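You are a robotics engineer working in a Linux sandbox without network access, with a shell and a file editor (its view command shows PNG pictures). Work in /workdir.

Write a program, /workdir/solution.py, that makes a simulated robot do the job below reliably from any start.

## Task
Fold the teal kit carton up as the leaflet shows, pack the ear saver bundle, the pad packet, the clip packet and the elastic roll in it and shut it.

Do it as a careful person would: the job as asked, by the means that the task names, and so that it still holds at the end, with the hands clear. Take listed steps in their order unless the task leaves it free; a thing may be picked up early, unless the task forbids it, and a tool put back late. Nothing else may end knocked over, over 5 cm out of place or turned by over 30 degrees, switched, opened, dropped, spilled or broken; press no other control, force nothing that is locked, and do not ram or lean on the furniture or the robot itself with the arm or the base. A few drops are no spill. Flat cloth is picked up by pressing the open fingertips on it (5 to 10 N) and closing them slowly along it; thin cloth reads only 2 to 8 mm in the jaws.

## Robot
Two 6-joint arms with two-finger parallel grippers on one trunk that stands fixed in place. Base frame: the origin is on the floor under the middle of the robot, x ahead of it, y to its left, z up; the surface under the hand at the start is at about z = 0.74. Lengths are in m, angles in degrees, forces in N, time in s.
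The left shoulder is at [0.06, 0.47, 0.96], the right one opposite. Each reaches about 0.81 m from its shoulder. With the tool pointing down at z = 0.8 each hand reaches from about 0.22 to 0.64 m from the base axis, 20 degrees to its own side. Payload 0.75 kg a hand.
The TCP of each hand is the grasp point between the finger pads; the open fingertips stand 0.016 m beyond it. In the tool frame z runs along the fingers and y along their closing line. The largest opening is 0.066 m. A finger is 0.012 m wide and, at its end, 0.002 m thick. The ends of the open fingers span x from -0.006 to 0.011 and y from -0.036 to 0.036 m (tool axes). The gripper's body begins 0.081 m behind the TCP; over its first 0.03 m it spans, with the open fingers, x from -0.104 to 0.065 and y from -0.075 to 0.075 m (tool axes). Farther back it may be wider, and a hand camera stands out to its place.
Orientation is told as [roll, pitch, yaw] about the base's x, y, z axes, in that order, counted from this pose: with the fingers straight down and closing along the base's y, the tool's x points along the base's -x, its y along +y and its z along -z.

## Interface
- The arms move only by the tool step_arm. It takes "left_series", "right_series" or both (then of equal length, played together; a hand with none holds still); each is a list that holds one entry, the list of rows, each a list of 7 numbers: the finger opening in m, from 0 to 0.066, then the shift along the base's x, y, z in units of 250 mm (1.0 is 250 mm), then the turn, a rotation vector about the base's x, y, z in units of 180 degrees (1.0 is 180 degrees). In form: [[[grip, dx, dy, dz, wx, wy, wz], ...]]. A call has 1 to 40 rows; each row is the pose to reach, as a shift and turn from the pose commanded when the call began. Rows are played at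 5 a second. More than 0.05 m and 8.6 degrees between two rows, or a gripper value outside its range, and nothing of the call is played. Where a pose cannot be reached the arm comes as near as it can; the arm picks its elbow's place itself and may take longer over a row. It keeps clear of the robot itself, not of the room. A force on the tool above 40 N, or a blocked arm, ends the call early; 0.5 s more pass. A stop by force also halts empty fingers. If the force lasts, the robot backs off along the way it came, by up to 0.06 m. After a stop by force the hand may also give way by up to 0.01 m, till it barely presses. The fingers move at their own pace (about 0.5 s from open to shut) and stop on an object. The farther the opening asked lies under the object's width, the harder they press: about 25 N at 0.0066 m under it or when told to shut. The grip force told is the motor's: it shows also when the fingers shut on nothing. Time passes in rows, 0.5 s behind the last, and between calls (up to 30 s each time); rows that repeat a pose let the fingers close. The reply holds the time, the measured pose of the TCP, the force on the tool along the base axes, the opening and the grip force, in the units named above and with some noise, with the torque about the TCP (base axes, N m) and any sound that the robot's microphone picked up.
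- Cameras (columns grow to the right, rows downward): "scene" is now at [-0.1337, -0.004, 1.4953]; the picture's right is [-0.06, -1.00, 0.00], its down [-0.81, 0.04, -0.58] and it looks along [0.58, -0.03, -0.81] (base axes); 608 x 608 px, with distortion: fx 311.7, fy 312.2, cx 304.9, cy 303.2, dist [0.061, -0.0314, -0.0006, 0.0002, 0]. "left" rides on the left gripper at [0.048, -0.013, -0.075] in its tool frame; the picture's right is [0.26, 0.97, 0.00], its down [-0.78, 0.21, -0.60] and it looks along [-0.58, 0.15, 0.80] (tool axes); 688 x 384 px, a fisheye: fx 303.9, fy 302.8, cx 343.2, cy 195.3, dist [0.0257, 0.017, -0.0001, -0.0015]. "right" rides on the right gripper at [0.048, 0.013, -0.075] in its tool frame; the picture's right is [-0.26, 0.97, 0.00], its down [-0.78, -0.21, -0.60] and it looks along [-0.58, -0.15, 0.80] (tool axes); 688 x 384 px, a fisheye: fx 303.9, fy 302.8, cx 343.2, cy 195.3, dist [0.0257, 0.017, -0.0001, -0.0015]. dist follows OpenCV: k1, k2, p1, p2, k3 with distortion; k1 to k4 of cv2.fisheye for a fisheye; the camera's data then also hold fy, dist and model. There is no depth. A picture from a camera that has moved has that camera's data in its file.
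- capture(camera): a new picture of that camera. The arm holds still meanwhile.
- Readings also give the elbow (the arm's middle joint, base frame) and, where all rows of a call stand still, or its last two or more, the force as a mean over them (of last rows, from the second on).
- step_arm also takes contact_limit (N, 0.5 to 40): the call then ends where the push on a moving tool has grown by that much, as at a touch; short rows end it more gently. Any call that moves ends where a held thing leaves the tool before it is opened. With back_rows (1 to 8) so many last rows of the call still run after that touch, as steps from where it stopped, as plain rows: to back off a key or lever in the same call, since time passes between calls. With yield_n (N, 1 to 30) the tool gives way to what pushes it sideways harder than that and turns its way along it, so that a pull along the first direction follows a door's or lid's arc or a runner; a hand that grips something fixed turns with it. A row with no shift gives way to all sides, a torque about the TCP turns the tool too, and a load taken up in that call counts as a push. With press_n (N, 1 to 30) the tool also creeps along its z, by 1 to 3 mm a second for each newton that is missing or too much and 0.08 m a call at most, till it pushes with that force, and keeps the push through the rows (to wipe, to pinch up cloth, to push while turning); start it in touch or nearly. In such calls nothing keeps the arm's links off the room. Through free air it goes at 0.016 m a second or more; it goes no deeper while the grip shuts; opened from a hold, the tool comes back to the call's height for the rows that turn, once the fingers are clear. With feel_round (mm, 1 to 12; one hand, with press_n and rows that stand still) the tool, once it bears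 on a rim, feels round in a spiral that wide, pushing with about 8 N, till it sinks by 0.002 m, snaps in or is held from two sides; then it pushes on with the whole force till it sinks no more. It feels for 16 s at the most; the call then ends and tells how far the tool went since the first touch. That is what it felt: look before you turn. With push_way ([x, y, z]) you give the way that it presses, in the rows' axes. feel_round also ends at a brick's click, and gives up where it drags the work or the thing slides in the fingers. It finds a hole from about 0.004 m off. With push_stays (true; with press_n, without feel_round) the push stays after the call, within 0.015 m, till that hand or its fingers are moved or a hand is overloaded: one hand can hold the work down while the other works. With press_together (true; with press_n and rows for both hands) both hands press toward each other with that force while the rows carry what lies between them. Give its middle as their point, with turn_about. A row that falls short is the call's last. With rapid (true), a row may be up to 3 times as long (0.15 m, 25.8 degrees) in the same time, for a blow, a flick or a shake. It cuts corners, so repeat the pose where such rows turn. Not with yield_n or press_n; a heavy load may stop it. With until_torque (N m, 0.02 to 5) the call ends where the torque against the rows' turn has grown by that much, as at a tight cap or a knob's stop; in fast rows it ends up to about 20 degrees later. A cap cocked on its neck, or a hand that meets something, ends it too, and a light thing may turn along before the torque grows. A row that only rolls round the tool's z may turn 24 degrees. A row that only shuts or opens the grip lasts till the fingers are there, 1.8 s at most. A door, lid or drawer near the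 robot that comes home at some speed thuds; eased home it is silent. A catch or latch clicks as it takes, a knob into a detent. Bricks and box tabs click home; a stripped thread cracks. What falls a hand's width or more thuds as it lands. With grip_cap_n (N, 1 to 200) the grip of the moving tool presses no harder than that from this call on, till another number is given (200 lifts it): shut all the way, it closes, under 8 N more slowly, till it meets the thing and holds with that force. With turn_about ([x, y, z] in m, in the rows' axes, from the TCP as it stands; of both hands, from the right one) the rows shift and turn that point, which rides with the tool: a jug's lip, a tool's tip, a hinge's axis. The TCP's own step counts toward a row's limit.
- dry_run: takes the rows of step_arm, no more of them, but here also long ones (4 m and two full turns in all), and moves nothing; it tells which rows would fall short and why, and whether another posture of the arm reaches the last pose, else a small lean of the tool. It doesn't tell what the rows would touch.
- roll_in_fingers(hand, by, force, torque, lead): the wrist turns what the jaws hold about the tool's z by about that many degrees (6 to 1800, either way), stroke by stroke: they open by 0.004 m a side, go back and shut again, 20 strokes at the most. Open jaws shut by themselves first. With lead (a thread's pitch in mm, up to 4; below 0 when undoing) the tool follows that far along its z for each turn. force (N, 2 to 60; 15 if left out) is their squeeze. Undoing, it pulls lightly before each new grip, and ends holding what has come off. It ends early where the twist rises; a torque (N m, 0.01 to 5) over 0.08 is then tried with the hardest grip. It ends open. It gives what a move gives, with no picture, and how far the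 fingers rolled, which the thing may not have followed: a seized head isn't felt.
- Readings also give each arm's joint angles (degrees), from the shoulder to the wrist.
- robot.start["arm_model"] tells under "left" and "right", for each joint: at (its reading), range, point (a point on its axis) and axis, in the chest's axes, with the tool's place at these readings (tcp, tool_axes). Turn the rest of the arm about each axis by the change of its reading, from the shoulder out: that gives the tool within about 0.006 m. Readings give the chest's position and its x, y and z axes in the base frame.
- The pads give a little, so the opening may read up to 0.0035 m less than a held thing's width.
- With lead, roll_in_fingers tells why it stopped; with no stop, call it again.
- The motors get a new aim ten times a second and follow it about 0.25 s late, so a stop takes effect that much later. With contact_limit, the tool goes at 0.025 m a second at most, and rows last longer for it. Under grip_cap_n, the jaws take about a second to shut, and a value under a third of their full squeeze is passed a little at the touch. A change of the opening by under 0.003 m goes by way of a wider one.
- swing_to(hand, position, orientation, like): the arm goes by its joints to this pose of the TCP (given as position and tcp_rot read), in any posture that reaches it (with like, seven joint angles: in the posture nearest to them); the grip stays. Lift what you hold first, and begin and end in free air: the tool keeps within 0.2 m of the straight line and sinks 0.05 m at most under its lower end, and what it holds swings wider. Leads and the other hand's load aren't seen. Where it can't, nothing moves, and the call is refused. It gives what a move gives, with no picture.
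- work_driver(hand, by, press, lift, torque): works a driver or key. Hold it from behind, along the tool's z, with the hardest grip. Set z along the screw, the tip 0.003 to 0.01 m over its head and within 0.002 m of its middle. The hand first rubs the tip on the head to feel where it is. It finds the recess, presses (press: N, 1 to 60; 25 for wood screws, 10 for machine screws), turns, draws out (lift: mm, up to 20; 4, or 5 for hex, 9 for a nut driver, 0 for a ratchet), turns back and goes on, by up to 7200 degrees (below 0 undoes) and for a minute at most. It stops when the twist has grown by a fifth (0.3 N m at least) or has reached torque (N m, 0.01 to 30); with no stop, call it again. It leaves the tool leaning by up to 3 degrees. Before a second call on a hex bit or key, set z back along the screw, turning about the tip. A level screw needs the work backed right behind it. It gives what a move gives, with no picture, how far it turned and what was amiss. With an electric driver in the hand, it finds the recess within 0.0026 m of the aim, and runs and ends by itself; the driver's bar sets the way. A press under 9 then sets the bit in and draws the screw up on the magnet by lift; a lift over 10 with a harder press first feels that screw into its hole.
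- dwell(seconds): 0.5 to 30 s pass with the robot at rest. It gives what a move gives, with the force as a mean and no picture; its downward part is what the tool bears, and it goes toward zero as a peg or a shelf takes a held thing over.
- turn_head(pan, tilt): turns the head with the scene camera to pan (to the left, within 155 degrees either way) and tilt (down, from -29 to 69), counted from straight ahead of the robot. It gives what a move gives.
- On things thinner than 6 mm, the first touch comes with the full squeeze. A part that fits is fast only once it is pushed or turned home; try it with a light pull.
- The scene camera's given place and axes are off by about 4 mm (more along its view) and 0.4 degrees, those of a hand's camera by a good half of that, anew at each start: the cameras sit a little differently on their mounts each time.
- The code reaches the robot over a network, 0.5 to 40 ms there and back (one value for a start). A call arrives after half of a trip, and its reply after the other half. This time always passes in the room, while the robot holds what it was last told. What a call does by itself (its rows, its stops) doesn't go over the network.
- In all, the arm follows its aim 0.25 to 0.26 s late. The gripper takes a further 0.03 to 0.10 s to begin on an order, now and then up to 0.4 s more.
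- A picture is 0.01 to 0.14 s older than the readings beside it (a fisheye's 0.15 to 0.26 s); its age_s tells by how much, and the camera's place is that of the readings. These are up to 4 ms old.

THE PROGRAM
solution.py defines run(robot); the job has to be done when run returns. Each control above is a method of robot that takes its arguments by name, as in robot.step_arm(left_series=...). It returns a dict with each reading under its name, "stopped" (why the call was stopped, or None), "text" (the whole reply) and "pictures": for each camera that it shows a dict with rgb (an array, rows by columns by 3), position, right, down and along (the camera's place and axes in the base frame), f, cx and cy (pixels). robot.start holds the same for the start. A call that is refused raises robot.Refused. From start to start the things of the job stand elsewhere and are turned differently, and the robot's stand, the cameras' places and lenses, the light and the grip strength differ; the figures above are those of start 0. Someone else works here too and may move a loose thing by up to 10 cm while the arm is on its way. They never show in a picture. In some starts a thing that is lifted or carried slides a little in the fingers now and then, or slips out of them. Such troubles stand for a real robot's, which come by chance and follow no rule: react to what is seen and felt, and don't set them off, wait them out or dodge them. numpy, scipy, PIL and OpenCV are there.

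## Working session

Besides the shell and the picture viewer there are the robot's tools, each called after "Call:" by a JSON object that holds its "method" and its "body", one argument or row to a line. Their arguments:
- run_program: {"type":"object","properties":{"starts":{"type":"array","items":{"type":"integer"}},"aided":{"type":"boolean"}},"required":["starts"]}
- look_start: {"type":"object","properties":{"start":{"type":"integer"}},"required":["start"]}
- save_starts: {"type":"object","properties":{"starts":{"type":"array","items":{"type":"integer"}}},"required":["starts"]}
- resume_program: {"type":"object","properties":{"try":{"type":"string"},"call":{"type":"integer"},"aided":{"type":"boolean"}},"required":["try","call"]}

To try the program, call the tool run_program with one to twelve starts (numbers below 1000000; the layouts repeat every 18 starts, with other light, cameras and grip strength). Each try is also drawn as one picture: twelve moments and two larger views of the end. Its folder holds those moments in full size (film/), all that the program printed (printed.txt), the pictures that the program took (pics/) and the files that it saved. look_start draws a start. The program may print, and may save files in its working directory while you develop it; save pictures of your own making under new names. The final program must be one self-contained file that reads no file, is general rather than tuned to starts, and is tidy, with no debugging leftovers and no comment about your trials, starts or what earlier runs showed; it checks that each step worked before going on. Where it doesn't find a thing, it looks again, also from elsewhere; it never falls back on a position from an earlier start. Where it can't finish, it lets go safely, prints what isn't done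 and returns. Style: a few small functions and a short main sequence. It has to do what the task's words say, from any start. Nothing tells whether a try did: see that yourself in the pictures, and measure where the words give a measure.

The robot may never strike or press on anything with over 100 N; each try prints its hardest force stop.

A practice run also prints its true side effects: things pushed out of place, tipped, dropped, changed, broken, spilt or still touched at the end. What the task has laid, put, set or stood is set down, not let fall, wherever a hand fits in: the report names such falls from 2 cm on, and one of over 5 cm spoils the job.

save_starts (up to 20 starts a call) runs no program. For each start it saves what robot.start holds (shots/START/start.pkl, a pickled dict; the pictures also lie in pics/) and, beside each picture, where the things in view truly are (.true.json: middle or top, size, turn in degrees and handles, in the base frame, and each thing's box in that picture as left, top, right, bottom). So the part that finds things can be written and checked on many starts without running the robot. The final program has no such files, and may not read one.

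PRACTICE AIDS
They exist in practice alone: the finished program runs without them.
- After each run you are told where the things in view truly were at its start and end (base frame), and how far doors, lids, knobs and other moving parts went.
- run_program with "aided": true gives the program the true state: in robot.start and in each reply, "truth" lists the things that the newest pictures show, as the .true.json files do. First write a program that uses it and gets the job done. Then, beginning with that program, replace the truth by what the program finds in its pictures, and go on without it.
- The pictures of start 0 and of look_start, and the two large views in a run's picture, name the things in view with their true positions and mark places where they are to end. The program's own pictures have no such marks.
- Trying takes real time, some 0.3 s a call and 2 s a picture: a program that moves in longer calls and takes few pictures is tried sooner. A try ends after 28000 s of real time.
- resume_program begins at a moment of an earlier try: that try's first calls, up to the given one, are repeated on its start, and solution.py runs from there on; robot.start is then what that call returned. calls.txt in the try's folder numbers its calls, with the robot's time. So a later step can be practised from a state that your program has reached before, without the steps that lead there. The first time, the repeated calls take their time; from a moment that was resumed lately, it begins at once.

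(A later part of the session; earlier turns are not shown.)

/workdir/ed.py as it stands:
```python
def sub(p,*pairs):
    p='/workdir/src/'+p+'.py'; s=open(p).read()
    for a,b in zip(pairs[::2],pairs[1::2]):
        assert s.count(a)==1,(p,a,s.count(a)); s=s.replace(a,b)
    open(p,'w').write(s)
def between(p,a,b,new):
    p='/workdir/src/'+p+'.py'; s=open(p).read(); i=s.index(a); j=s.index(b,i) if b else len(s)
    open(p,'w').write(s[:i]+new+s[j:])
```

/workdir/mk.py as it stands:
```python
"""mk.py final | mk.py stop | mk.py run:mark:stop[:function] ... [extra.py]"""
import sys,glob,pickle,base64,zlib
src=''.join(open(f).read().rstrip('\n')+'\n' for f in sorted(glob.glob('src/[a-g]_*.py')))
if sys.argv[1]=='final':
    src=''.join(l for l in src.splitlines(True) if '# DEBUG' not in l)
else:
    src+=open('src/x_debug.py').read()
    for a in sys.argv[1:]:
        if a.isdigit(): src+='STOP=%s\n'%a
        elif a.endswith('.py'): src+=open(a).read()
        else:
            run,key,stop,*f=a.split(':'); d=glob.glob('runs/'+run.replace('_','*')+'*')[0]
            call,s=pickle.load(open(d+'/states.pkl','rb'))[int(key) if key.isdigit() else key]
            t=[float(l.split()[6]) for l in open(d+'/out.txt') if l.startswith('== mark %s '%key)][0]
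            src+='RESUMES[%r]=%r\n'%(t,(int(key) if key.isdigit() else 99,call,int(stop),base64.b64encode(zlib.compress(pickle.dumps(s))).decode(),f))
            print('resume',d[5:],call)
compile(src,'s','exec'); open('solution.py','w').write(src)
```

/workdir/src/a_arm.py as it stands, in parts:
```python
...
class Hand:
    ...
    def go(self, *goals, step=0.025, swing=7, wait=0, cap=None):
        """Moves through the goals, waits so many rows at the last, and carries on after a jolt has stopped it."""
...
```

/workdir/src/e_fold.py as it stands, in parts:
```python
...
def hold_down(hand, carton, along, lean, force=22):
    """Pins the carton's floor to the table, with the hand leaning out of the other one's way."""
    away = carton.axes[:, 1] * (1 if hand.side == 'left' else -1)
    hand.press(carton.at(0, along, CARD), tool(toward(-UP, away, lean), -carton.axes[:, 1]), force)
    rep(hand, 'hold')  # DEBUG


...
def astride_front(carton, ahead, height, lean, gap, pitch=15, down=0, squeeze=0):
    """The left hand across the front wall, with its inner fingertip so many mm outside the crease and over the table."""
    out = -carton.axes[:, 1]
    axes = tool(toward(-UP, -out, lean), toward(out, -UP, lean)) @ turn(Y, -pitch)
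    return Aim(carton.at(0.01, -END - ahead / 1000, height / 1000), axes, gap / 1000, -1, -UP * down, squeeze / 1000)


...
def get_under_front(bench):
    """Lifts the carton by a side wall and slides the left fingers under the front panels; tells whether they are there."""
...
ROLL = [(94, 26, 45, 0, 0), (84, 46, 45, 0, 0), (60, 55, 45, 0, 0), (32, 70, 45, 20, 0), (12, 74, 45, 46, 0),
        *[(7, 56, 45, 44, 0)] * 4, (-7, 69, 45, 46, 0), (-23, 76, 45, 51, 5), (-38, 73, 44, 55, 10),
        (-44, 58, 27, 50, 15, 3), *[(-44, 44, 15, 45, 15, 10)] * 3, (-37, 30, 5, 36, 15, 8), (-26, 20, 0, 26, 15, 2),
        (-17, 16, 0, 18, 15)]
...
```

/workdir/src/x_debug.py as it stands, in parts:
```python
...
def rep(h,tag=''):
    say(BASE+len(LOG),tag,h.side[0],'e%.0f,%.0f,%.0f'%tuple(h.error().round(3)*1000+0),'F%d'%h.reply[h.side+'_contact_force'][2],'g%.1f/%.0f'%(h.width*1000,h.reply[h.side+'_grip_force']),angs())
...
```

Call:
{"method": "resume_program", "body": {
  "try": "101_start111",
  "call": 226,
  "aided": true
}}

```text
start 111: the program ran to its end; ended at 464 s after 33 calls; force stops 0; side effects: kit box is still touched; kit box inner is still touched; picture: runs/102_start111/film.png
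truly, at the start (base frame, m): teal kit carton middle [0.389, -0.296, 0.741], turned 169.0 degrees; ear saver bundle middle [0.234, 0.028, 0.75], turned -80.0 degrees; teal kit carton inside top [0.389, -0.298, 0.743], turned 169.0 degrees; pad packet middle [0.474, 0.028, 0.751], turned -176.0 degrees; clip packet middle [0.318, 0.253, 0.751], turned -86.0 degrees; elastic roll middle [0.369, 0.02, 0.75], turned 156.0 degrees; teal kit carton right side middle [0.269, -0.272, 0.741], turned to 0.0 degrees (shut 90.0, open 0.0); teal kit carton back wall middle [0.364, -0.422, 0.741], turned to -0.0 degrees (shut 90.0, open 0.0); teal kit carton front wall middle [0.415, -0.17, 0.741], turned to -0.0 degrees (shut 90.0, open 0.0); teal kit carton inner wall middle [0.426, -0.112, 0.741], turned to 0.0 degrees (shut 90.0, open 0.0); teal kit carton left side middle [0.51, -0.32, 0.741], turned to 0.0 degrees (shut 90.0, open 0.0); teal kit carton right back ear middle [0.244, -0.397, 0.741], turned to 0.0 degrees (shut 90.0, open 0.0); teal kit carton right front ear middle [0.294, -0.147, 0.741], turned to -0.0 degrees (shut 90.0, open 0.0); teal kit carton wall top middle [0.421, -0.141, 0.741], turned to -0.0 degrees (shut 90.0, open 0.0); teal kit carton left back ear middle [0.485, -0.445, 0.741], turned to 0.0 degrees (shut 90.0, open 0.0); teal kit carton left front ear middle [0.535, -0.195, 0.741], turned to -0.0 degrees (shut 90.0, open 0.0)
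truly, at the end (base frame, m): teal kit carton middle [0.381, -0.133, 0.741], turned 179.0 degrees; ear saver bundle middle [0.289, 0.178, 0.75], turned -76.0 degrees; teal kit carton inside top [0.381, -0.135, 0.743], turned 179.0 degrees; pad packet middle [0.475, 0.156, 0.751], turned 91.0 degrees; clip packet middle [0.318, 0.253, 0.751], turned -86.0 degrees; elastic roll middle [0.368, 0.173, 0.75], turned 125.0 degrees; teal kit carton wall top middle [0.382, -0.037, 0.797], turned to 48.4 degrees (shut 90.0, open 0.0); teal kit carton inner wall middle [0.382, -0.066, 0.803], turned to 29.8 degrees (shut 90.0, open 0.0); teal kit carton front wall middle [0.382, -0.033, 0.768], turned to 92.8 degrees (shut 90.0, open 0.0); teal kit carton right front ear middle [0.309, -0.044, 0.772], turned to 110.6 degrees (shut 90.0, open 0.0); teal kit carton back wall middle [0.379, -0.262, 0.741], turned to 0.1 degrees (shut 90.0, open 0.0); teal kit carton right back ear middle [0.308, -0.229, 0.772], turned to 92.4 degrees (shut 90.0, open 0.0); teal kit carton left front ear middle [0.455, -0.045, 0.772], turned to 106.9 degrees (shut 90.0, open 0.0); teal kit carton right side middle [0.28, -0.132, 0.768], turned to 81.5 degrees (shut 90.0, open 0.0); teal kit carton left side middle [0.482, -0.135, 0.768], turned to 80.6 degrees (shut 90.0, open 0.0); teal kit carton lid middle [0.377, -0.385, 0.742], turned to -0.1 degrees (shut 90.0, open 0.0)
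truly, parts that move: teal kit carton right side turns from 90 (shut) to 0 (open) degrees: 0 at the start, 0 to 149.3 on the way, 81.5 at the end; teal kit carton back wall turns from 90 (shut) to 0 (open) degrees: -0 at the start, -1.2 to 1.3 on the way, 0.1 at the end; teal kit carton front wall turns from 90 (shut) to 0 (open) degrees: -0 at the start, -0.2 to 93.2 on the way, 92.8 at the end; teal kit carton inner wall turns from 90 (shut) to 0 (open) degrees: 0 at the start, -0.1 to 29.8 on the way, 29.8 at the end; teal kit carton left side turns from 90 (shut) to 0 (open) degrees: 0 at the start, -0.1 to 144.5 on the way, 80.6 at the end; teal kit carton right back ear turns from 90 (shut) to 0 (open) degrees: 0 at the start, -32.1 to 172 on the way, 92.4 at the end; teal kit carton right front ear turns from 90 (shut) to 0 (open) degrees: -0 at the start, -31.6 to 149.2 on the way, 110.6 at the end; teal kit carton wall top turns from 90 (shut) to 0 (open) degrees: -0 at the start, -0.1 to 48.4 on the way, 48.4 at the end
```

Call:
{"method": "resume_program", "body": {
  "try": "101_start109",
  "call": 370,
  "aided": true
}}

```text
start 109: the program ran to its end; ended at 936 s after 125 calls; force stops 0; side effects: none; picture: runs/103_start109/film.png
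truly, at the start (base frame, m): teal kit carton middle [0.325, -0.341, 0.741], turned 161.0 degrees; ear saver bundle middle [0.493, 0.067, 0.75], turned 19.0 degrees; teal kit carton inside top [0.324, -0.343, 0.743], turned 161.0 degrees; pad packet middle [0.462, -0.049, 0.751], turned 45.0 degrees; clip packet middle [0.293, 0.063, 0.751], turned -95.0 degrees; elastic roll middle [0.337, -0.065, 0.75], turned -125.0 degrees; teal kit carton left back ear middle [0.401, -0.501, 0.741], turned to 0.0 degrees (shut 90.0, open 0.0); teal kit carton left side middle [0.442, -0.381, 0.741], turned to 0.0 degrees (shut 90.0, open 0.0); teal kit carton back wall middle [0.284, -0.463, 0.741], turned to -0.0 degrees (shut 90.0, open 0.0); teal kit carton left lid wing middle [0.35, -0.619, 0.741], turned to 0.0 degrees (shut 90.0, open 0.0); teal kit carton left front ear middle [0.482, -0.26, 0.741], turned to -0.0 degrees (shut 90.0, open 0.0); teal kit carton lid middle [0.244, -0.579, 0.741], turned to 0.0 degrees (shut 90.0, open 0.0); leaflet middle [0.692, -0.392, 0.873], turned -82.0 degrees; teal kit carton front wall middle [0.366, -0.22, 0.741], turned to -0.0 degrees (shut 90.0, open 0.0); teal kit carton right back ear middle [0.167, -0.423, 0.741], turned to 0.0 degrees (shut 90.0, open 0.0); teal kit carton right side middle [0.208, -0.302, 0.741], turned to 0.0 degrees (shut 90.0, open 0.0)
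truly, at the end (base frame, m): teal kit carton middle [0.375, -0.015, 0.741], turned 179.0 degrees; teal kit carton inside top [0.375, -0.017, 0.743], turned 179.0 degrees; temple pad middle [0.3, 0.43, 0.749], turned -93.0 degrees; temple pad middle [0.3, 0.365, 0.749], turned -86.0 degrees; wide pad middle [0.245, 0.37, 0.749], turned -94.0 degrees; wide pad middle [0.245, 0.44, 0.749], turned -87.0 degrees; chin guard middle [0.391, 0.34, 0.747], turned -88.0 degrees; wide pad middle [0.245, 0.3, 0.749], turned -88.0 degrees; shield visor middle [0.498, 0.344, 0.82], turned -82.0 degrees; wide pad middle [0.245, 0.23, 0.749], turned -85.0 degrees; teal kit carton back wall middle [0.373, -0.118, 0.768], turned to 87.7 degrees (shut 90.0, open 0.0); teal kit carton wall top middle [0.377, 0.083, 0.794], turned to 90.7 degrees (shut 90.0, open 0.0); teal kit carton front wall middle [0.377, 0.086, 0.768], turned to 89.5 degrees (shut 90.0, open 0.0); teal kit carton inner wall middle [0.377, 0.079, 0.768], turned to 88.6 degrees (shut 90.0, open 0.0); teal kit carton lid flap middle [0.376, 0.075, 0.769], turned to 86.6 degrees (shut 90.0, open 0.0); leaflet middle [0.702, -0.392, 0.873], turned -84.0 degrees
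truly, parts that move: teal kit carton left back ear turns from 90 (shut) to 0 (open) degrees: 0 at the start, -20.2 to 172 on the way, 89.7 at the end; teal kit carton left side turns from 90 (shut) to 0 (open) degrees: 0 at the start, -0.1 to 145.1 on the way, 90.9 at the end; teal kit carton back wall turns from 90 (shut) to 0 (open) degrees: -0 at the start, -3 to 90.5 on the way, 87.7 at the end; teal kit carton left lid wing turns from 90 (shut) to 0 (open) degrees: 0 at the start, 0 to 165.2 on the way, 94.8 at the end; teal kit carton left front ear turns from 90 (shut) to 0 (open) degrees: -0 at the start, -19.9 to 166.1 on the way, 89.6 at the end; teal kit carton lid turns from 90 (shut) to 0 (open) degrees: 0 at the start, -1.6 to 93.2 on the way, 93.2 at the end; teal kit carton front wall turns from 90 (shut) to 0 (open) degrees: -0 at the start, -0.1 to 90.5 on the way, 89.5 at the end; teal kit carton right back ear turns from 90 (shut) to 0 (open) degrees: 0 at the start, -42.6 to 172 on the way, 89.5 at the end
```

```bash
cd /workdir; ls -ld --time-style=full-iso runs/10[23]*; cat runs/102*/out.txt | cut -c1-170; cat runs/103*/out.txt | cut -c1-170
```

```text
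drwxr-xr-x 4 agent agent 4096 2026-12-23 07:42:14.751826370 +0000 runs/102_start111
drwxr-xr-x 4 agent agent 4096 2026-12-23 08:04:51.487875958 +0000 runs/103_start109
232 see 379,-120/180.3 err -1,2/0.3
236 under l e2,5,-2 F0 g0.0/23 rfe=78 lbe=92 rbe=92 ls=82 rs=81 lfe=80 C380,-126,761/179/9
241 see 379,-129/179.6 err -1,1/-0.4
243 hold r e-1,0,-1 F16 g0.0/22 rs=88 wt=3 fw=6 iw=2 C380,-131,741/180/0
244 (94, 26, 45, 0, 0) l e-1,7,-9 F-3 g0.0/22 wt=8 iw=8 
245 (84, 46, 45, 0, 0) l e1,3,-4 F2 g0.0/22 wt=19 fw=12 iw=14 C381,-133,741/179/0
246 (60, 55, 45, 0, 0) l e2,3,-2 F0 g0.0/22 wt=39 fw=20 iw=10 
249 (32, 70, 45, 20, 0) l e2,2,-2 F0 g19.6/0 rfe=82 rs=83 wt=30 fw=52 iw=6 
250 (12, 74, 45, 46, 0) l e2,2,3 F0 g45.6/0 rfe=85 ls=80 fw=68 lfe=84 
253 (7, 56, 45, 44, 0) l e2,1,2 F0 g44.0/0 rfe=87 wt=21 fw=79 iw=2 lfe=87 
256 (-7, 69, 45, 46, 0) l e2,1,0 F0 g45.8/0 rfe=90 fw=89 lfe=90 
257 (-23, 76, 45, 51, 5) l e4,2,-1 F-1 g50.4/0 rfe=108 wt=33 fw=92 iw=6 lfe=104 
258 (-38, 73, 44, 55, 10) l e5,3,2 F1 g54.2/0 rfe=114 rs=82 wt=46 iw=10 lfe=108 
259 (-44, 58, 27, 50, 15, 3) l e6,3,8 F3 g50.2/0 rfe=111 wt=48 iw=30 lfe=107 
375 wing held r e0,0,1 F0 g1.7/33 l=4 iw=88 fw=90 wt=91 ls=91 rs=91 lfe=90 rfe=90 lbe=92 C378,-23,741/180/0
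378 free r e0,0,1 F-3 g29.8/0 llw=80 rbe=92 bw=19 
380 caught r e1,-1,-1 F0 g65.9/0 llw=74 
383 flat r e5,-3,1 F2 g6.3/10 llw=165 C373,-24,741/178/0
384 rest r e1,-1,0 F-2 g65.9/0 llw=95 
386 see 371,-26/177.4 err -2,-2/-0.6 llw=96(95) wt=81(91) iw=100(88) bw=57(19) rfe=80(90)
388 wing held r e1,0,1 F0 g1.7/33 
391 free r e0,-1,0 F-3 g29.8/0 rlw=80 
393 caught r e1,-1,0 F-1 g65.9/0 
396 flat r e-2,1,1 F0 g5.1/7 rlw=172 C375,-23,741/179/0
397 rest r e0,-1,1 F0 g65.9/0 rlw=99 
399 see 372,-25/178.8 err -3,-2/-0.2 rlw=95(99) wt=81(91) iw=100(88) bw=56(18) rfe=80(90)
401 flap held r e1,-1,0 F0 g1.7/32 l=2 
404 flap rest r e-1,0,0 F-2 g39.7/0 lf=69 l=-1 
406 see 373,-24/178.4 err -2,-1/-0.6 rlw=95(99) llw=95(95) wt=81(91) iw=100(88) bw=18(18) l=-0(-1) lf=70(69) rfe=80(90)
== mark 9 call 408 t 791.4 
move ear saver bundle left yaw -90 roll 0 lean 12 to 0.375 0.027 0
   ear  480,182/-90 s0.39 err 0,-3/0 z10
414 at part l e2,1,2 F-2 g43.5/0 
416 carried l e0,-1,1 F-1 g23.2/16 
   ear  380,27/0 s0.47 err 3,-1/0 z13
423 see 372,-22/178.5 err -3,1/-0.5 wt=81(91) iw=100(88) rfe=80(90)
move pad packet left yaw -92 roll 0 lean 12 to 0.413 -0.043 -90
   pad  405,187/-90 s0.55 err -2,-2/0 z11
428 at part l e0,1,1 F0 g65.9/0 
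430 carried l e0,-1,2 F0 g46.4/16 
   pad  413,-45/-90 s0.51 err -2,-4/0 z14
437 see 374,-22/178.5 err -1,1/-0.5 wt=81(91) iw=100(88) rfe=80(90)
move clip packet left yaw -94 roll 0 lean 12 to 0.330 -0.075 -90
   clip 280,207/-94 s0.51 err 0,-1/1 z11
442 at part l e2,-1,3 F1 g59.9/0 
444 carried l e2,0,3 F-2 g38.8/16 
   clip 330,-73/-90 s0.47 err -3,1/0 z14
451 see 373,-22/178.5 err -2,1/-0.5 wt=81(91) iw=100(88) rfe=80(90)
move elastic roll left yaw -50 roll 0 lean 12 to 0.333 -0.015 -90
   elas 332,175/-50 s0.65 err -1,-0/0 z10
456 at part l e0,0,1 F0 g65.7/0 
458 carried l e0,0,3 F0 g48.8/15 
   elas 332,-18/-90 s0.68 err -2,-4/0 z13
465 see 373,-22/178.6 err -1,1/-0.4 wt=81(91) iw=100(88) rfe=80(90)
== mark 10 call 466 t 881.8 
469 see 372,-21/178.8 err -2,2/-0.2 wt=80(91) iw=100(88) rfe=81(90)
472 lid up r e1,-2,1 F0 g65.9/0 l=6 bw=77 C374,-16,742/179/0
473 lid 70 r e1,1,3 F0 g65.9/0 l=63 bw=90 
476 see 373,-14/178.7 err -1,1/-0.3 wt=79(91) iw=100(88) l=67(63) lf=70(69) rfe=81(90)
477 tuck l e0,1,0 F-1 g65.9/0 
478 tuck l e1,1,1 F0 g65.7/0 
479 tuck l e1,1,1 F-1 g65.7/0 lf=91 
480 tuck l e1,2,2 F0 g65.9/0 lf=106 l=69 bw=87 
481 tuck l e1,2,0 F-1 g65.7/0 lf=103 l=76 lbe=90 rbe=90 
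482 tuck l e2,2,0 F0 g65.9/0 lf=102 l=79 C374,-18,741/179/0
483 83 r e2,-3,0 F6 g65.9/0 lf=115 l=82 bw=88 C375,-16,741/179/0
486 see 374,-16/178.7 err -1,-0/-0.3 wt=80(91) iw=100(89) l=83(83) lf=93(93) rfe=81(90) lbe=97(90) lfe=84(90)
488 shut l e-1,1,-1 F0 g65.9/0 lf=87 l=93 
490 free l e-1,0,0 F0 g65.9/0 
493 see 374,-16/178.8 err -1,-1/-0.2 wt=80(91) iw=100(89) l=91(93) lf=90(87) rfe=81(90) lbe=97(90) lfe=83(90)
== mark 11 call 495 t 935.9 
```

```bash
cd /workdir; for s in 109 111 120 123; do echo "### $s"; sed -n '/== mark 3/,/== mark 6/p' runs/101_start$s/out.txt | grep -v ' see ' | sed -n '/ face /,$p' | grep -E ' (rs|ls)=|over' | cut -c1-120; done
```

```text
### 109
241 face r e-3,0,1 F12 g1.9/33 rs=133 C412,-148,741/177/0
243 carried r e2,1,3 F2 g1.7/33 rs=89 C383,-155,742/179/0
247 over r e-2,1,3 F18 g18.8/6 rbe=-43 rs=152 rfe=-42 C383,-152,741/179/0
249 rest r e1,1,-1 F0 g59.9/0 rbe=-19 rs=88 rfe=-19 C386,-153,741/179/0
259 top r e-2,-3,-3 F14 g46.7/11 ls=65 C379,-155,741/178/0
261 nip r e-4,-2,0 F15 g43.9/9 ls=31 C382,-154,741/178/0
262 top r e-1,0,0 F15 g40.1/13 ls=81 
264 nip r e-6,0,0 F18 g37.6/6 ls=43 
265 top r e-4,0,-4 F9 g23.4/3 ls=107 C385,-155,741/178/0
267 nip r e-5,1,0 F12 g20.7/4 ls=66 
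268 face r e2,-3,0 F10 g2.1/33 ls=130 C388,-157,741/178/0
270 carried r e0,-2,2 F0 g1.7/33 ls=90 C389,-126,741/180/0
274 over r e6,-2,6 F12 g20.1/6 lbe=-20 ls=145 lfe=-20 
276 rest r e-1,0,0 F-3 g59.7/0 lbe=-7 ls=84 lfe=-6 C384,-125,741/181/0
287 ear over r e0,0,0 F0 g6.3/8 lbe=172 ls=86 
288 ear rest r e0,0,-1 F-1 g62.3/0 lbe=93 ls=83 
292 ear over r e0,0,-1 F0 g6.3/8 rbe=172 
293 ear rest r e1,0,-1 F-2 g62.1/0 rbe=92 rs=86 
303 ear over l e2,0,3 F-1 g9.3/2 ls=90 lfe=166 
304 ear rest l e0,-1,-2 F0 g61.6/0 ls=84 lfe=83 
308 ear over l e1,0,1 F0 g22.2/0 rs=88 rfe=150 
309 ear rest l e-1,0,-2 F-1 g61.6/0 rs=86 rfe=80 
321 under l e5,6,-1 F-1 g0.4/0 rs=81 C381,-128,762/180/9
328 hold r e1,-1,-1 F16 g0.0/0 fw=6 rs=88 iw=3 wt=3 C380,-133,741/181/0
330 rolled l e-2,-6,8 F4 g20.3/16 ls=90 lfe=90 fw=89 rs=90 iw=64 wt=96 rfe=90 
== mark 6 call 334 t 615.7 ls=89 iw=104 wt=76 C382,-27,743/180/1
### 111
151 face r e-4,-1,1 F11 g1.8/25 rs=135 C405,-146,741/177/0
153 carried r e2,3,4 F1 g2.0/25 rs=89 C383,-155,741/178/0
157 over r e-5,1,3 F16 g20.4/8 rs=149 rbe=-32 rfe=-32 C381,-153,741/178/0
159 rest r e0,1,-2 F-1 g60.4/0 rs=87 rbe=-12 rfe=-12 C387,-154,741/178/0
169 top r e-2,-5,-3 F12 g46.6/7 ls=66 C381,-154,741/177/0
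171 nip r e-5,-2,0 F12 g44.0/7 ls=31 C384,-152,741/177/0
172 top r e-1,-2,-1 F16 g38.0/13 ls=84 
180 nip r e-6,-1,0 F14 g31.4/5 ls=50 C386,-155,741/178/0
181 face r e3,-4,1 F6 g2.2/18 ls=130 C392,-154,741/176/0
183 carried r e2,-1,3 F1 g2.0/17 ls=89 C390,-122,742/180/0
187 over r e5,-4,5 F10 g20.4/6 ls=144 lbe=-19 lfe=-18 C385,-122,741/180/0
189 rest r e2,-1,-2 F-3 g60.2/0 ls=84 lbe=-5 lfe=-4 C380,-122,741/180/0
200 ear over r e0,-4,1 F0 g6.2/6 ls=86 lbe=172 
201 ear rest r e-2,-1,-1 F-3 g62.2/0 ls=82 lbe=92 
205 ear over r e2,-2,-2 F0 g5.4/22 rs=90 rbe=172 
206 ear rest r e-3,0,-3 F-6 g61.6/0 rs=85 rbe=93 
216 ear over l e2,1,1 F0 g19.2/0 lfe=153 
221 ear over l e1,1,1 F1 g19.2/1 rfe=149 
234 under l e2,5,-2 F2 g0.0/22 rs=82 C381,-126,761/179/8
241 hold r e0,-1,-1 F16 g0.0/23 rs=88 fw=6 iw=2 wt=3 C381,-131,741/179/0
250 rolled l e9,-7,32 F16 g21.6/26 rs=84 fw=91 iw=96 ls=84 rfe=92 wt=33 lfe=92 C383,-134,741/178/0
== mark 6 call 254 t 476.5 rs=88 bw=-3 iw=122 ls=86 rfe=90 wt=55 lfe=90 C377,-44,752/178/6
### 120
169 face r e-2,0,2 F12 g1.8/33 rs=134 C412,-143,741/182/0
171 carried r e3,3,3 F6 g1.8/33 rs=89 C384,-153,741/179/0
175 over r e-4,1,3 F17 g20.3/8 rfe=-36 rs=150 rbe=-36 C382,-151,741/179/0
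177 rest r e-1,-1,-1 F-4 g60.0/0 rfe=-15 rs=87 rbe=-16 C385,-152,742/179/0
187 top r e-1,-3,-2 F14 g46.4/12 ls=66 C381,-153,741/178/0
189 nip r e-4,-1,0 F14 g43.8/8 ls=32 C384,-152,741/179/0
190 top r e-2,0,0 F14 g39.8/13 ls=82 
192 nip r e-5,0,0 F13 g38.5/7 ls=43 C386,-152,741/179/0
193 top r e-2,0,-3 F8 g26.0/5 ls=104 C388,-152,741/179/0
201 nip r e-6,1,0 F13 g18.4/4 ls=67 C390,-153,741/179/0
202 face r e1,-2,1 F8 g2.1/33 ls=130 C393,-153,741/178/0
204 carried r e1,-1,3 F2 g1.8/33 ls=90 C390,-120,742/180/0
208 over r e6,-2,6 F12 g20.3/6 lfe=-21 ls=145 lbe=-21 C388,-119,741/180/0
210 rest r e1,0,-2 F-2 g60.1/0 lfe=-7 ls=85 lbe=-7 C383,-120,741/181/0
221 ear over r e0,-1,-1 F-2 g6.1/7 ls=87 lbe=172 
222 ear rest r e-2,0,-3 F-2 g62.4/0 ls=83 lbe=92 
226 ear over r e0,0,-1 F0 g6.5/7 rbe=172 C383,-118,741/181/0
227 ear rest r e1,-1,0 F-2 g62.4/0 rs=84 rbe=93 
237 ear over l e1,0,2 F0 g16.9/1 lfe=158 
242 ear over l e0,0,0 F0 g19.3/1 rfe=152 rs=86 
255 under l e5,7,-1 F0 g0.0/2 rs=81 C380,-123,761/179/9
262 hold r e1,-1,1 F18 g0.0/0 rs=88 fw=6 wt=3 iw=2 C380,-128,741/180/0
268 rolled l e-2,-6,7 F0 g20.6/17 rfe=90 rs=90 fw=89 wt=96 iw=63 lfe=90 ls=90 C382,-131,741/179/0
### 123
139 face r e-4,0,2 F15 g1.9/33 rfe=-2 rs=136 rbe=-2 C408,-153,741/183/0
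141 carried r e4,1,4 F3 g1.9/33 rs=89 C384,-155,741/179/0
145 over r e-3,0,3 F18 g19.2/7 rfe=-37 rs=150 rbe=-37 C383,-153,741/180/0
147 rest r e-1,0,0 F-1 g59.8/0 rfe=-16 rs=87 rbe=-16 C386,-154,742/180/0
157 top r e-2,-3,-2 F13 g46.2/12 ls=66 C381,-155,741/179/0
159 nip r e-4,-1,0 F13 g43.4/9 ls=32 C383,-154,741/179/0
160 top r e-2,0,0 F15 g39.4/12 ls=82 
162 nip r e-4,0,0 F15 g38.1/6 ls=43 
163 top r e-3,-3,-4 F9 g24.5/0 ls=106 C388,-156,741/178/0
165 nip r e-6,-1,0 F14 g22.0/4 ls=65 
166 face r e1,-3,0 F7 g1.9/34 ls=130 C390,-157,741/178/0
168 carried r e2,-3,2 F0 g1.9/33 ls=90 C390,-126,741/180/0
172 over r e5,-2,5 F12 g19.5/6 lfe=-18 ls=144 lbe=-18 C386,-126,741/180/0
174 rest r e0,1,0 F0 g60.5/0 lfe=-4 ls=84 lbe=-4 C380,-127,742/181/0
185 ear over r e0,-1,1 F0 g5.9/9 ls=87 lbe=172 
186 ear rest r e0,-1,1 F-1 g62.3/0 ls=83 lbe=93 
190 ear over r e0,0,0 F0 g6.2/10 rs=89 rbe=172 
191 ear rest r e0,0,-1 F-3 g62.0/0 rs=86 rbe=93 
201 ear over l e2,0,3 F0 g18.9/0 lfe=152 
206 ear over l e1,1,2 F-1 g22.3/0 rfe=148 
219 under l e4,5,-2 F0 g0.0/0 rs=81 C377,-131,762/179/9
226 hold r e-1,-2,-1 F15 g0.0/0 iw=3 fw=6 wt=3 rs=88 C377,-135,741/180/0
228 rolled l e3,-5,12 F2 g19.5/12 lfe=90 iw=61 fw=90 wt=97 rfe=90 rs=90 ls=90 
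```

```bash
cd /workdir; python3 - <<'E'
from ed import *
between('e_fold','ROLL = [','def roll_front_wall',"""ROLL = [(94, 26, 45, 0, 0), (84, 44, 36, 0, 0), (66, 54, 18, 0, 0), (48, 60, 12, 0, 0), (32, 58, 25, 10, 0),
        *[(20, 52, 46, 54, 0)] * 3, (7, 56, 48, 54, 0), (-7, 69, 45, 46, 0), (-23, 76, 45, 51, 5), (-38, 73, 44, 55, 10),
        (-44, 58, 27, 50, 15, 3), *[(-44, 44, 15, 45, 15, 10)] * 3, (-37, 30, 5, 36, 15, 8), (-26, 20, 0, 26, 15, 2),
        (-17, 16, 0, 18, 15)]


""")
E
cat > ex.py <<'E'
def roll(b):
    left,right=b.hands
    get_under_front(b); c=b.carton
    hold_down(right,c,0.04,28,25)
    last=None
    for s in ROLL:
        if s==last: continue
        last=s
        left.go(astride_front(c,*s),step=0.008,swing=4,cap=200); rep(left,str(s))
E
python3 mk.py 101_111:5:5:roll ex.py; sed -n '/== mark 3/,$p' runs/101_start122/out.txt | cut -c1-150;  sed -n '/== mark 3/,$p' runs/101_start117/out.txt | cut -c1-150; for s in 109 111 120 123; do echo $s; sed -n '/== mark 3/,/ edge /p' runs/101_start$s/out.txt | grep -v ' see '| cut -c1-150; done
```

```text
resume 101_start111 226
== mark 3 call 89 t 127.0 
92 see 407,-270/210.6 err -3,-2/-0.4
94 hold r e-2,-2,0 F11 g0.0/17 
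95 slid r e1,0,0 F5 g0.0/17 C454,-144,741/199/0
99 see 451,-147/198.8 err -2,-3/-1.2
102 see 451,-147/198.9 err -2,-3/-1.1
104 hold l e0,2,0 F14 g0.0/14 
107 see 451,-147/198.9 err -2,-2/-1.1
109 hold r e0,-1,0 F11 g0.0/18 
110 slid r e-2,-2,0 F9 g0.0/18 C442,-148,741/194/0
114 see 440,-150/193.7 err -2,-2/-0.3
117 see 440,-150/193.7 err -2,-2/-0.3
119 hold r e-1,-1,0 F12 g0.0/17 
120 slid r e-4,-4,0 F9 g0.0/17 C434,-150,741/190/0
124 see 432,-153/189.8 err -2,-3/-0.2
127 see 432,-153/189.8 err -2,-3/-0.2
129 hold r e0,-1,0 F11 g0.0/18 
130 slid r e-4,-4,0 F7 g0.0/18 C430,-151,741/188/0
134 see 428,-153/187.5 err -2,-2/-0.5
136 hold r e-1,-2,0 F10 g0.0/18 
137 slid r e-3,-3,0 F8 g0.0/18 C428,-151,741/187/0
141 see 425,-154/186.3 err -3,-3/-0.7
143 hold r e-1,-2,0 F10 g0.0/18 
144 slid r e-4,-3,0 F7 g0.0/18 C425,-151,741/186/0
148 see 422,-154/185.1 err -3,-3/-0.9
150 hold r e-3,-2,0 F12 g0.0/18 
151 slid r e-1,-3,0 F9 g0.0/18 
FAILED the blank would not slide
== mark 3 call 65 t 95.7 
68 see 420,-192/146.7 err 4,0/-0.3
70 hold r e0,-1,-1 F9 g0.0/25 
71 slid r e-1,1,0 F7 g0.0/26 C379,-138,741/153/0
75 see 381,-139/153.3 err 3,0/0.3
78 see 382,-138/153.3 err 4,1/0.3
STOP 7 row 3 (row 3: joint 2 at its end (1 is at the shoulder); short by 0.012 m and 1.
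STOP 7 row 3 (row 3: joint 2 at its end (1 is at the shoulder); short by 0.009 m and 1.
STOP 7 row 3 (row 3: joint 2 at its end (1 is at the shoulder); short by 0.01 m and 1.0
STOP 7 row 3 (row 3: joint 2 at its end (1 is at the shoulder); short by 0.009 m and 1.
STOP 7 row 3 (row 3: joint 2 at its end (1 is at the shoulder); short by 0.01 m and 1.0
FAILED the left arm is blocked
109
== mark 3 call 166 t 247.8 
171 hold r e-2,-1,-1 F8 g0.0/5 
172 slid r e-1,0,-1 F6 g0.0/5 C398,-149,741/161/0
181 hold l e1,3,1 F17 g0.0/12 
186 hold r e-4,-3,-1 F14 g0.0/10 
187 slid r e-1,0,-1 F6 g0.0/10 C422,-148,741/173/0
196 hold r e-3,-2,-1 F10 g0.0/3 
197 slid r e-1,0,-1 F7 g0.0/2 C428,-148,741/176/0
207 edge -0.5 r e2,-1,0 F-2 g48.8/1 
111
== mark 3 call 79 t 113.8 
84 hold r e-2,-2,-1 F10 g0.0/21 
85 slid r e-2,1,-1 F6 g0.0/22 C409,-150,741/170/0
94 hold l e-1,1,-1 F14 g0.0/0 
99 hold r e-4,-3,-1 F9 g0.0/22 
100 slid r e-2,0,-1 F8 g0.0/22 C419,-148,741/175/0
109 hold r e-4,-2,-1 F10 g0.0/22 
110 slid r e-4,0,-1 F9 g0.0/22 C423,-148,741/176/0
120 edge -1.1 r e1,-1,1 F-3 g48.2/1 lbe=2 
120
== mark 3 call 114 t 175.0 
119 hold r e-1,-1,0 F11 g0.0/5 
120 slid r e-2,2,1 F6 g0.0/5 C429,-146,741/181/0
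129 hold l e0,3,1 F14 g0.0/26 
138 edge -0.7 r e2,-1,0 F-3 g48.3/1 C427,-145,741/181/0
123
== mark 3 call 81 t 116.4 
86 hold r e-2,-1,-1 F10 g0.0/26 
87 slid r e0,-1,-1 F7 g0.0/26 C427,-153,741/182/0
96 hold l e1,2,0 F17 g0.0/4 
105 edge -1.5 r e2,-1,1 F-2 g48.0/1 
```

Call:
{"method": "resume_program", "body": {
  "try": "101_start111",
  "call": 226,
  "aided": true
}}

```text
start 111: the program ran to its end; ended at 482 s after 40 calls; force stops 2, the hardest at 40 N; side effects: kit box is still touched; kit box inner is still touched; picture: runs/104_start111/film.png
truly, at the start (base frame, m): teal kit carton middle [0.389, -0.296, 0.741], turned 169.0 degrees; ear saver bundle middle [0.234, 0.028, 0.75], turned -80.0 degrees; teal kit carton inside top [0.389, -0.298, 0.743], turned 169.0 degrees; pad packet middle [0.474, 0.028, 0.751], turned -176.0 degrees; clip packet middle [0.318, 0.253, 0.751], turned -86.0 degrees; elastic roll middle [0.369, 0.02, 0.75], turned 156.0 degrees; teal kit carton right side middle [0.269, -0.272, 0.741], turned to 0.0 degrees (shut 90.0, open 0.0); teal kit carton back wall middle [0.364, -0.422, 0.741], turned to -0.0 degrees (shut 90.0, open 0.0); teal kit carton front wall middle [0.415, -0.17, 0.741], turned to -0.0 degrees (shut 90.0, open 0.0); teal kit carton inner wall middle [0.426, -0.112, 0.741], turned to 0.0 degrees (shut 90.0, open 0.0); teal kit carton left side middle [0.51, -0.32, 0.741], turned to 0.0 degrees (shut 90.0, open 0.0); teal kit carton right back ear middle [0.244, -0.397, 0.741], turned to 0.0 degrees (shut 90.0, open 0.0); teal kit carton right front ear middle [0.294, -0.147, 0.741], turned to -0.0 degrees (shut 90.0, open 0.0); teal kit carton wall top middle [0.421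, -0.141, 0.741], turned to -0.0 degrees (shut 90.0, open 0.0); teal kit carton left back ear middle [0.485, -0.445, 0.741], turned to 0.0 degrees (shut 90.0, open 0.0); teal kit carton left front ear middle [0.535, -0.195, 0.741], turned to -0.0 degrees (shut 90.0, open 0.0)
truly, at the end (base frame, m): teal kit carton middle [0.385, -0.141, 0.741], turned 177.0 degrees; ear saver bundle middle [0.289, 0.178, 0.75], turned -76.0 degrees; teal kit carton inside top [0.385, -0.143, 0.743], turned 177.0 degrees; pad packet middle [0.475, 0.156, 0.751], turned 91.0 degrees; clip packet middle [0.318, 0.253, 0.751], turned -86.0 degrees; elastic roll middle [0.368, 0.173, 0.75], turned 125.0 degrees; teal kit carton inner wall middle [0.393, -0.019, 0.755], turned to 6.7 degrees (shut 90.0, open 0.0); teal kit carton front wall middle [0.393, -0.014, 0.744], turned to 5.0 degrees (shut 90.0, open 0.0); teal kit carton right front ear middle [0.321, -0.046, 0.77], turned to 102.6 degrees (shut 90.0, open 0.0); teal kit carton wall top middle [0.394, 0.009, 0.747], turned to 154.7 degrees (shut 90.0, open 0.0); teal kit carton back wall middle [0.377, -0.27, 0.741], turned to 0.1 degrees (shut 90.0, open 0.0); teal kit carton left back ear middle [0.45, -0.243, 0.771], turned to 91.8 degrees (shut 90.0, open 0.0); teal kit carton left front ear middle [0.462, -0.054, 0.771], turned to 101.4 degrees (shut 90.0, open 0.0); teal kit carton right back ear middle [0.31, -0.234, 0.77], turned to 92.3 degrees (shut 90.0, open 0.0); teal kit carton left side middle [0.485, -0.148, 0.768], turned to 83.0 degrees (shut 90.0, open 0.0); teal kit carton right side middle [0.287, -0.136, 0.768], turned to 85.6 degrees (shut 90.0, open 0.0)
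truly, parts that move: teal kit carton right side turns from 90 (shut) to 0 (open) degrees: 0 at the start, 0 to 91.5 on the way, 85.6 at the end; teal kit carton back wall turns from 90 (shut) to 0 (open) degrees: -0 at the start, -0.5 to 1.3 on the way, 0.1 at the end; teal kit carton front wall turns from 90 (shut) to 0 (open) degrees: -0 at the start, -0.1 to 37.3 on the way, 5 at the end; teal kit carton inner wall turns from 90 (shut) to 0 (open) degrees: 0 at the start, -1.2 to 14.4 on the way, 6.7 at the end; teal kit carton left side turns from 90 (shut) to 0 (open) degrees: 0 at the start, 0 to 89.9 on the way, 83 at the end; teal kit carton right back ear turns from 90 (shut) to 0 (open) degrees: 0 at the start, 0 to 92.6 on the way, 92.3 at the end; teal kit carton right front ear turns from 90 (shut) to 0 (open) degrees: -0 at the start, -0 to 103.7 on the way, 102.6 at the end; teal kit carton wall top turns from 90 (shut) to 0 (open) degrees: -0 at the start, -0.1 to 154.7 on the way, 154.7 at the end
```

```bash
cd /workdir; cat runs/104*/out.txt | cut -c1-170
```

```text
232 see 379,-120/180.3 err -1,2/0.3
236 under l e2,5,-2 F0 g0.0/22 rfe=78 lbe=92 rbe=92 ls=82 rs=82 lfe=80 C380,-127,761/179/8
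241 see 382,-128/179.2 err 1,2/0.2
243 hold r e0,0,-1 F14 g0.0/22 rs=88 wt=3 fw=6 iw=3 C380,-131,741/179/0
244 (94, 26, 45, 0, 0) l e-2,6,-9 F-4 g0.0/22 wt=7 fw=8 iw=7 C382,-133,741/178/0
245 (84, 44, 36, 0, 0) l e-1,4,-4 F0 g0.0/22 wt=21 fw=11 iw=14 
246 (66, 54, 18, 0, 0) l e0,1,0 F0 g0.0/22 wt=52 
247 (48, 60, 12, 0, 0) l e0,2,-1 F-2 g0.0/22 wt=70 iw=12 
248 (32, 58, 25, 10, 0) l e1,2,0 F-1 g9.6/0 wt=88 
249 (20, 52, 46, 54, 0) l e2,0,1 F-1 g54.2/1 wt=50 fw=4 iw=2 
250 (7, 56, 48, 54, 0) l e4,7,-7 F-1 g55.2/3 wt=60 
251 (-7, 69, 45, 46, 0) l e7,12,-7 F3 g47.8/5 wt=93 fw=25 iw=-1 C383,-136,741/177/0
252 (-23, 76, 45, 51, 5) l e8,5,5 F6 g51.2/0 rfe=86 wt=110 fw=37 iw=4 lfe=93 C384,-138,741/177/0
STOP 4 stopped in row 3 (left hand): the force on the tool passed its limit at 40 N (th
257 (-38, 73, 44, 55, 10) l e15,5,13 F13 g55.2/0 rfe=104 ls=88 rs=89 wt=117 fw=34 lfe=104 C385,-140,741/177/0
258 (-44, 58, 27, 50, 15, 3) l e15,5,13 F11 g50.8/2 rfe=101 lfe=102 
259 (-44, 44, 15, 45, 15, 10) l e15,10,10 F16 g45.6/3 rfe=88 ls=90 rs=92 wt=121 fw=25 lfe=90 
STOP 5 stopped in row 2 (left hand): the force on the tool passed its limit at 40 N (th
264 (-37, 30, 5, 36, 15, 8) l e1,8,-7 F2 g35.8/0 rfe=97 ls=85 rs=88 wt=151 fw=5 iw=7 lfe=97 
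265 (-26, 20, 0, 26, 15, 2) l e1,1,2 F0 g26.0/0 rfe=102 rs=86 fw=7 lfe=101 
266 (-17, 16, 0, 18, 15) l e1,-1,4 F-1 g18.0/0 ls=83 wt=155 fw=5 
```

```bash
cd /workdir; python3 - <<'E'
from ed import *
between('e_fold','ROLL = [','def roll_front_wall',"""ROLL = [(94, 26, 45, 0, 0), (84, 42, 36, 0, 0), (66, 48, 18, 0, 0), (48, 51, 15, 0, 0), (31, 46, 15, 0, 0),
        (70, 30, 35, 0, 0), (62, 3, 45, 0, 0, 4), (44, 3, 45, 0, 0, 3), (40, 20, 45, 0, 0), (28, 36, 45, 0, 0),
        (52, 42, 45, 0, 0), (38, 56, 45, 26, 0), (22, 57, 45, 50, 0), (7, 56, 45, 46, 0), (-7, 69, 45, 46, 0), (-23, 76, 45, 51, 5), (-38, 73, 44, 55, 10),
        (-44, 58, 27, 50, 15, 3), *[(-44, 44, 15, 45, 15, 10)] * 3, (-37, 30, 5, 36, 15, 8), (-26, 20, 0, 26, 15, 2),
        (-17, 16, 0, 18, 15)]


""")
E
python3 mk.py 101_111:5:5:roll ex.py; grep -h -B3 -A7 '(7, 56' runs/0[6-9]*/out.txt | tail -24 | cut -c1-140
```

```text
resume 101_start111 226
```

Call:
{"method": "resume_program", "body": {
  "try": "101_start111",
  "call": 226,
  "aided": true
}}

```text
start 111: the program ran to its end; ended at 488 s after 43 calls; force stops 1, the hardest at 40 N; side effects: kit box is still touched; kit box front is still touched; kit box inner is still touched; picture: runs/105_start111/film.png
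truly, at the start (base frame, m): teal kit carton middle [0.389, -0.296, 0.741], turned 169.0 degrees; ear saver bundle middle [0.234, 0.028, 0.75], turned -80.0 degrees; teal kit carton inside top [0.389, -0.298, 0.743], turned 169.0 degrees; pad packet middle [0.474, 0.028, 0.751], turned -176.0 degrees; clip packet middle [0.318, 0.253, 0.751], turned -86.0 degrees; elastic roll middle [0.369, 0.02, 0.75], turned 156.0 degrees; teal kit carton right side middle [0.269, -0.272, 0.741], turned to 0.0 degrees (shut 90.0, open 0.0); teal kit carton back wall middle [0.364, -0.422, 0.741], turned to -0.0 degrees (shut 90.0, open 0.0); teal kit carton front wall middle [0.415, -0.17, 0.741], turned to -0.0 degrees (shut 90.0, open 0.0); teal kit carton inner wall middle [0.426, -0.112, 0.741], turned to 0.0 degrees (shut 90.0, open 0.0); teal kit carton left side middle [0.51, -0.32, 0.741], turned to 0.0 degrees (shut 90.0, open 0.0); teal kit carton right back ear middle [0.244, -0.397, 0.741], turned to 0.0 degrees (shut 90.0, open 0.0); teal kit carton right front ear middle [0.294, -0.147, 0.741], turned to -0.0 degrees (shut 90.0, open 0.0); teal kit carton wall top middle [0.421, -0.141, 0.741], turned to -0.0 degrees (shut 90.0, open 0.0); teal kit carton left back ear middle [0.485, -0.445, 0.741], turned to 0.0 degrees (shut 90.0, open 0.0); teal kit carton left front ear middle [0.535, -0.195, 0.741], turned to -0.0 degrees (shut 90.0, open 0.0)
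truly, at the end (base frame, m): teal kit carton middle [0.384, -0.139, 0.741], turned 177.0 degrees; ear saver bundle middle [0.289, 0.178, 0.75], turned -76.0 degrees; teal kit carton inside top [0.384, -0.141, 0.743], turned 177.0 degrees; pad packet middle [0.475, 0.156, 0.751], turned 91.0 degrees; clip packet middle [0.318, 0.253, 0.751], turned -86.0 degrees; elastic roll middle [0.367, 0.175, 0.75], turned 127.0 degrees; teal kit carton wall top middle [0.389, -0.04, 0.794], turned to 96.9 degrees (shut 90.0, open 0.0); teal kit carton inner wall middle [0.388, -0.053, 0.769], turned to 62.2 degrees (shut 90.0, open 0.0); teal kit carton front wall middle [0.389, -0.037, 0.768], turned to 89.4 degrees (shut 90.0, open 0.0); teal kit carton right front ear middle [0.322, -0.037, 0.768], turned to 89.6 degrees (shut 90.0, open 0.0); teal kit carton back wall middle [0.377, -0.267, 0.741], turned to 0.1 degrees (shut 90.0, open 0.0); teal kit carton left back ear middle [0.446, -0.239, 0.768], turned to 91.9 degrees (shut 90.0, open 0.0); teal kit carton right back ear middle [0.312, -0.232, 0.768], turned to 92.4 degrees (shut 90.0, open 0.0); teal kit carton left front ear middle [0.456, -0.044, 0.768], turned to 89.6 degrees (shut 90.0, open 0.0); teal kit carton left side middle [0.48, -0.144, 0.768], turned to 90.0 degrees (shut 90.0, open 0.0); teal kit carton right side middle [0.287, -0.134, 0.768], turned to 90.0 degrees (shut 90.0, open 0.0)
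truly, parts that move: teal kit carton right side turns from 90 (shut) to 0 (open) degrees: 0 at the start, 0 to 90 on the way, 90 at the end; teal kit carton back wall turns from 90 (shut) to 0 (open) degrees: -0 at the start, -0.7 to 1.2 on the way, 0.1 at the end; teal kit carton front wall turns from 90 (shut) to 0 (open) degrees: -0 at the start, -0 to 89.4 on the way, 89.4 at the end; teal kit carton inner wall turns from 90 (shut) to 0 (open) degrees: 0 at the start, -0.1 to 62.2 on the way, 62.2 at the end; teal kit carton left side turns from 90 (shut) to 0 (open) degrees: 0 at the start, 0 to 91.7 on the way, 90 at the end; teal kit carton right back ear turns from 90 (shut) to 0 (open) degrees: 0 at the start, 0 to 92.6 on the way, 92.4 at the end; teal kit carton right front ear turns from 90 (shut) to 0 (open) degrees: -0 at the start, -0 to 102 on the way, 89.6 at the end; teal kit carton wall top turns from 90 (shut) to 0 (open) degrees: -0 at the start, -0.1 to 97.9 on the way, 96.9 at the end
```

```bash
cd /workdir; cat runs/105*/out.txt | cut -c1-170
```

```text
232 see 379,-120/180.3 err -1,2/0.3
236 under l e2,5,-2 F0 g0.0/22 rfe=78 lbe=92 rbe=92 ls=82 rs=82 lfe=80 C381,-127,760/179/8
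241 see 379,-131/179.3 err -2,0/0.3
243 hold r e0,-1,-1 F15 g0.0/23 rs=88 wt=3 fw=6 iw=2 C380,-132,741/179/0
244 (94, 26, 45, 0, 0) l e-2,9,-10 F-1 g0.0/22 wt=7 iw=7 
245 (84, 42, 36, 0, 0) l e1,5,-4 F2 g0.0/22 wt=28 iw=17 C382,-134,741/178/0
246 (66, 48, 18, 0, 0) l e1,2,1 F0 g0.0/22 wt=58 fw=2 
247 (48, 51, 15, 0, 0) l e1,2,0 F-1 g0.0/22 wt=78 fw=4 iw=15 
248 (31, 46, 15, 0, 0) l e2,3,1 F0 g0.0/22 wt=96 fw=6 
249 (70, 30, 35, 0, 0) l e1,-1,-1 F-2 g0.0/22 wt=59 fw=2 iw=7 
250 (62, 3, 45, 0, 0, 4) l e1,-3,6 F7 g0.0/22 wt=57 
STOP 5 stopped in row 5 (left hand): the force on the tool passed its limit at 40 N (th
255 (44, 3, 45, 0, 0, 3) l e3,6,-3 F15 g0.0/22 wt=63 fw=1 C384,-137,741/178/0
256 (40, 20, 45, 0, 0) l e3,9,-11 F-5 g0.0/22 wt=59 fw=10 iw=5 
257 (28, 36, 45, 0, 0) l e5,12,-10 F2 g0.0/22 rs=86 wt=52 fw=31 C384,-139,741/177/0
258 (52, 42, 45, 0, 0) l e1,0,-3 F-2 g0.0/22 fw=20 
259 (38, 56, 45, 26, 0) l e2,2,-6 F-7 g25.6/0 wt=66 fw=26 
260 (22, 57, 45, 50, 0) l e1,2,0 F-2 g49.4/0 wt=84 fw=29 iw=9 
261 (7, 56, 45, 46, 0) l e2,2,0 F1 g46.2/0 wt=98 fw=32 iw=11 
262 (-7, 69, 45, 46, 0) l e2,4,-2 F-1 g46.8/1 rfe=80 rs=84 wt=88 fw=44 
263 (-23, 76, 45, 51, 5) l e2,2,-1 F-3 g51.2/1 rfe=84 ls=80 rs=82 wt=78 fw=62 iw=9 lfe=83 
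264 (-38, 73, 44, 55, 10) l e3,3,2 F2 g55.6/1 rfe=87 wt=72 fw=76 lfe=88 
265 (-44, 58, 27, 50, 15, 3) l e3,0,6 F4 g49.8/1 rfe=102 ls=83 rs=84 fw=87 iw=12 lfe=105 
266 (-44, 44, 15, 45, 15, 10) l e3,2,6 F8 g45.2/1 rfe=89 ls=92 rs=90 wt=90 fw=84 iw=17 lfe=100 
267 (-37, 30, 5, 36, 15, 8) l e3,-2,14 F12 g37.2/3 wt=72 fw=86 iw=49 lfe=98 
268 (-26, 20, 0, 26, 15, 2) l e-1,-3,7 F0 g25.0/3 ls=90 wt=96 fw=89 iw=55 lfe=90 
269 (-17, 16, 0, 18, 15) l e-1,-6,11 F1 g19.6/8 iw=62 
```

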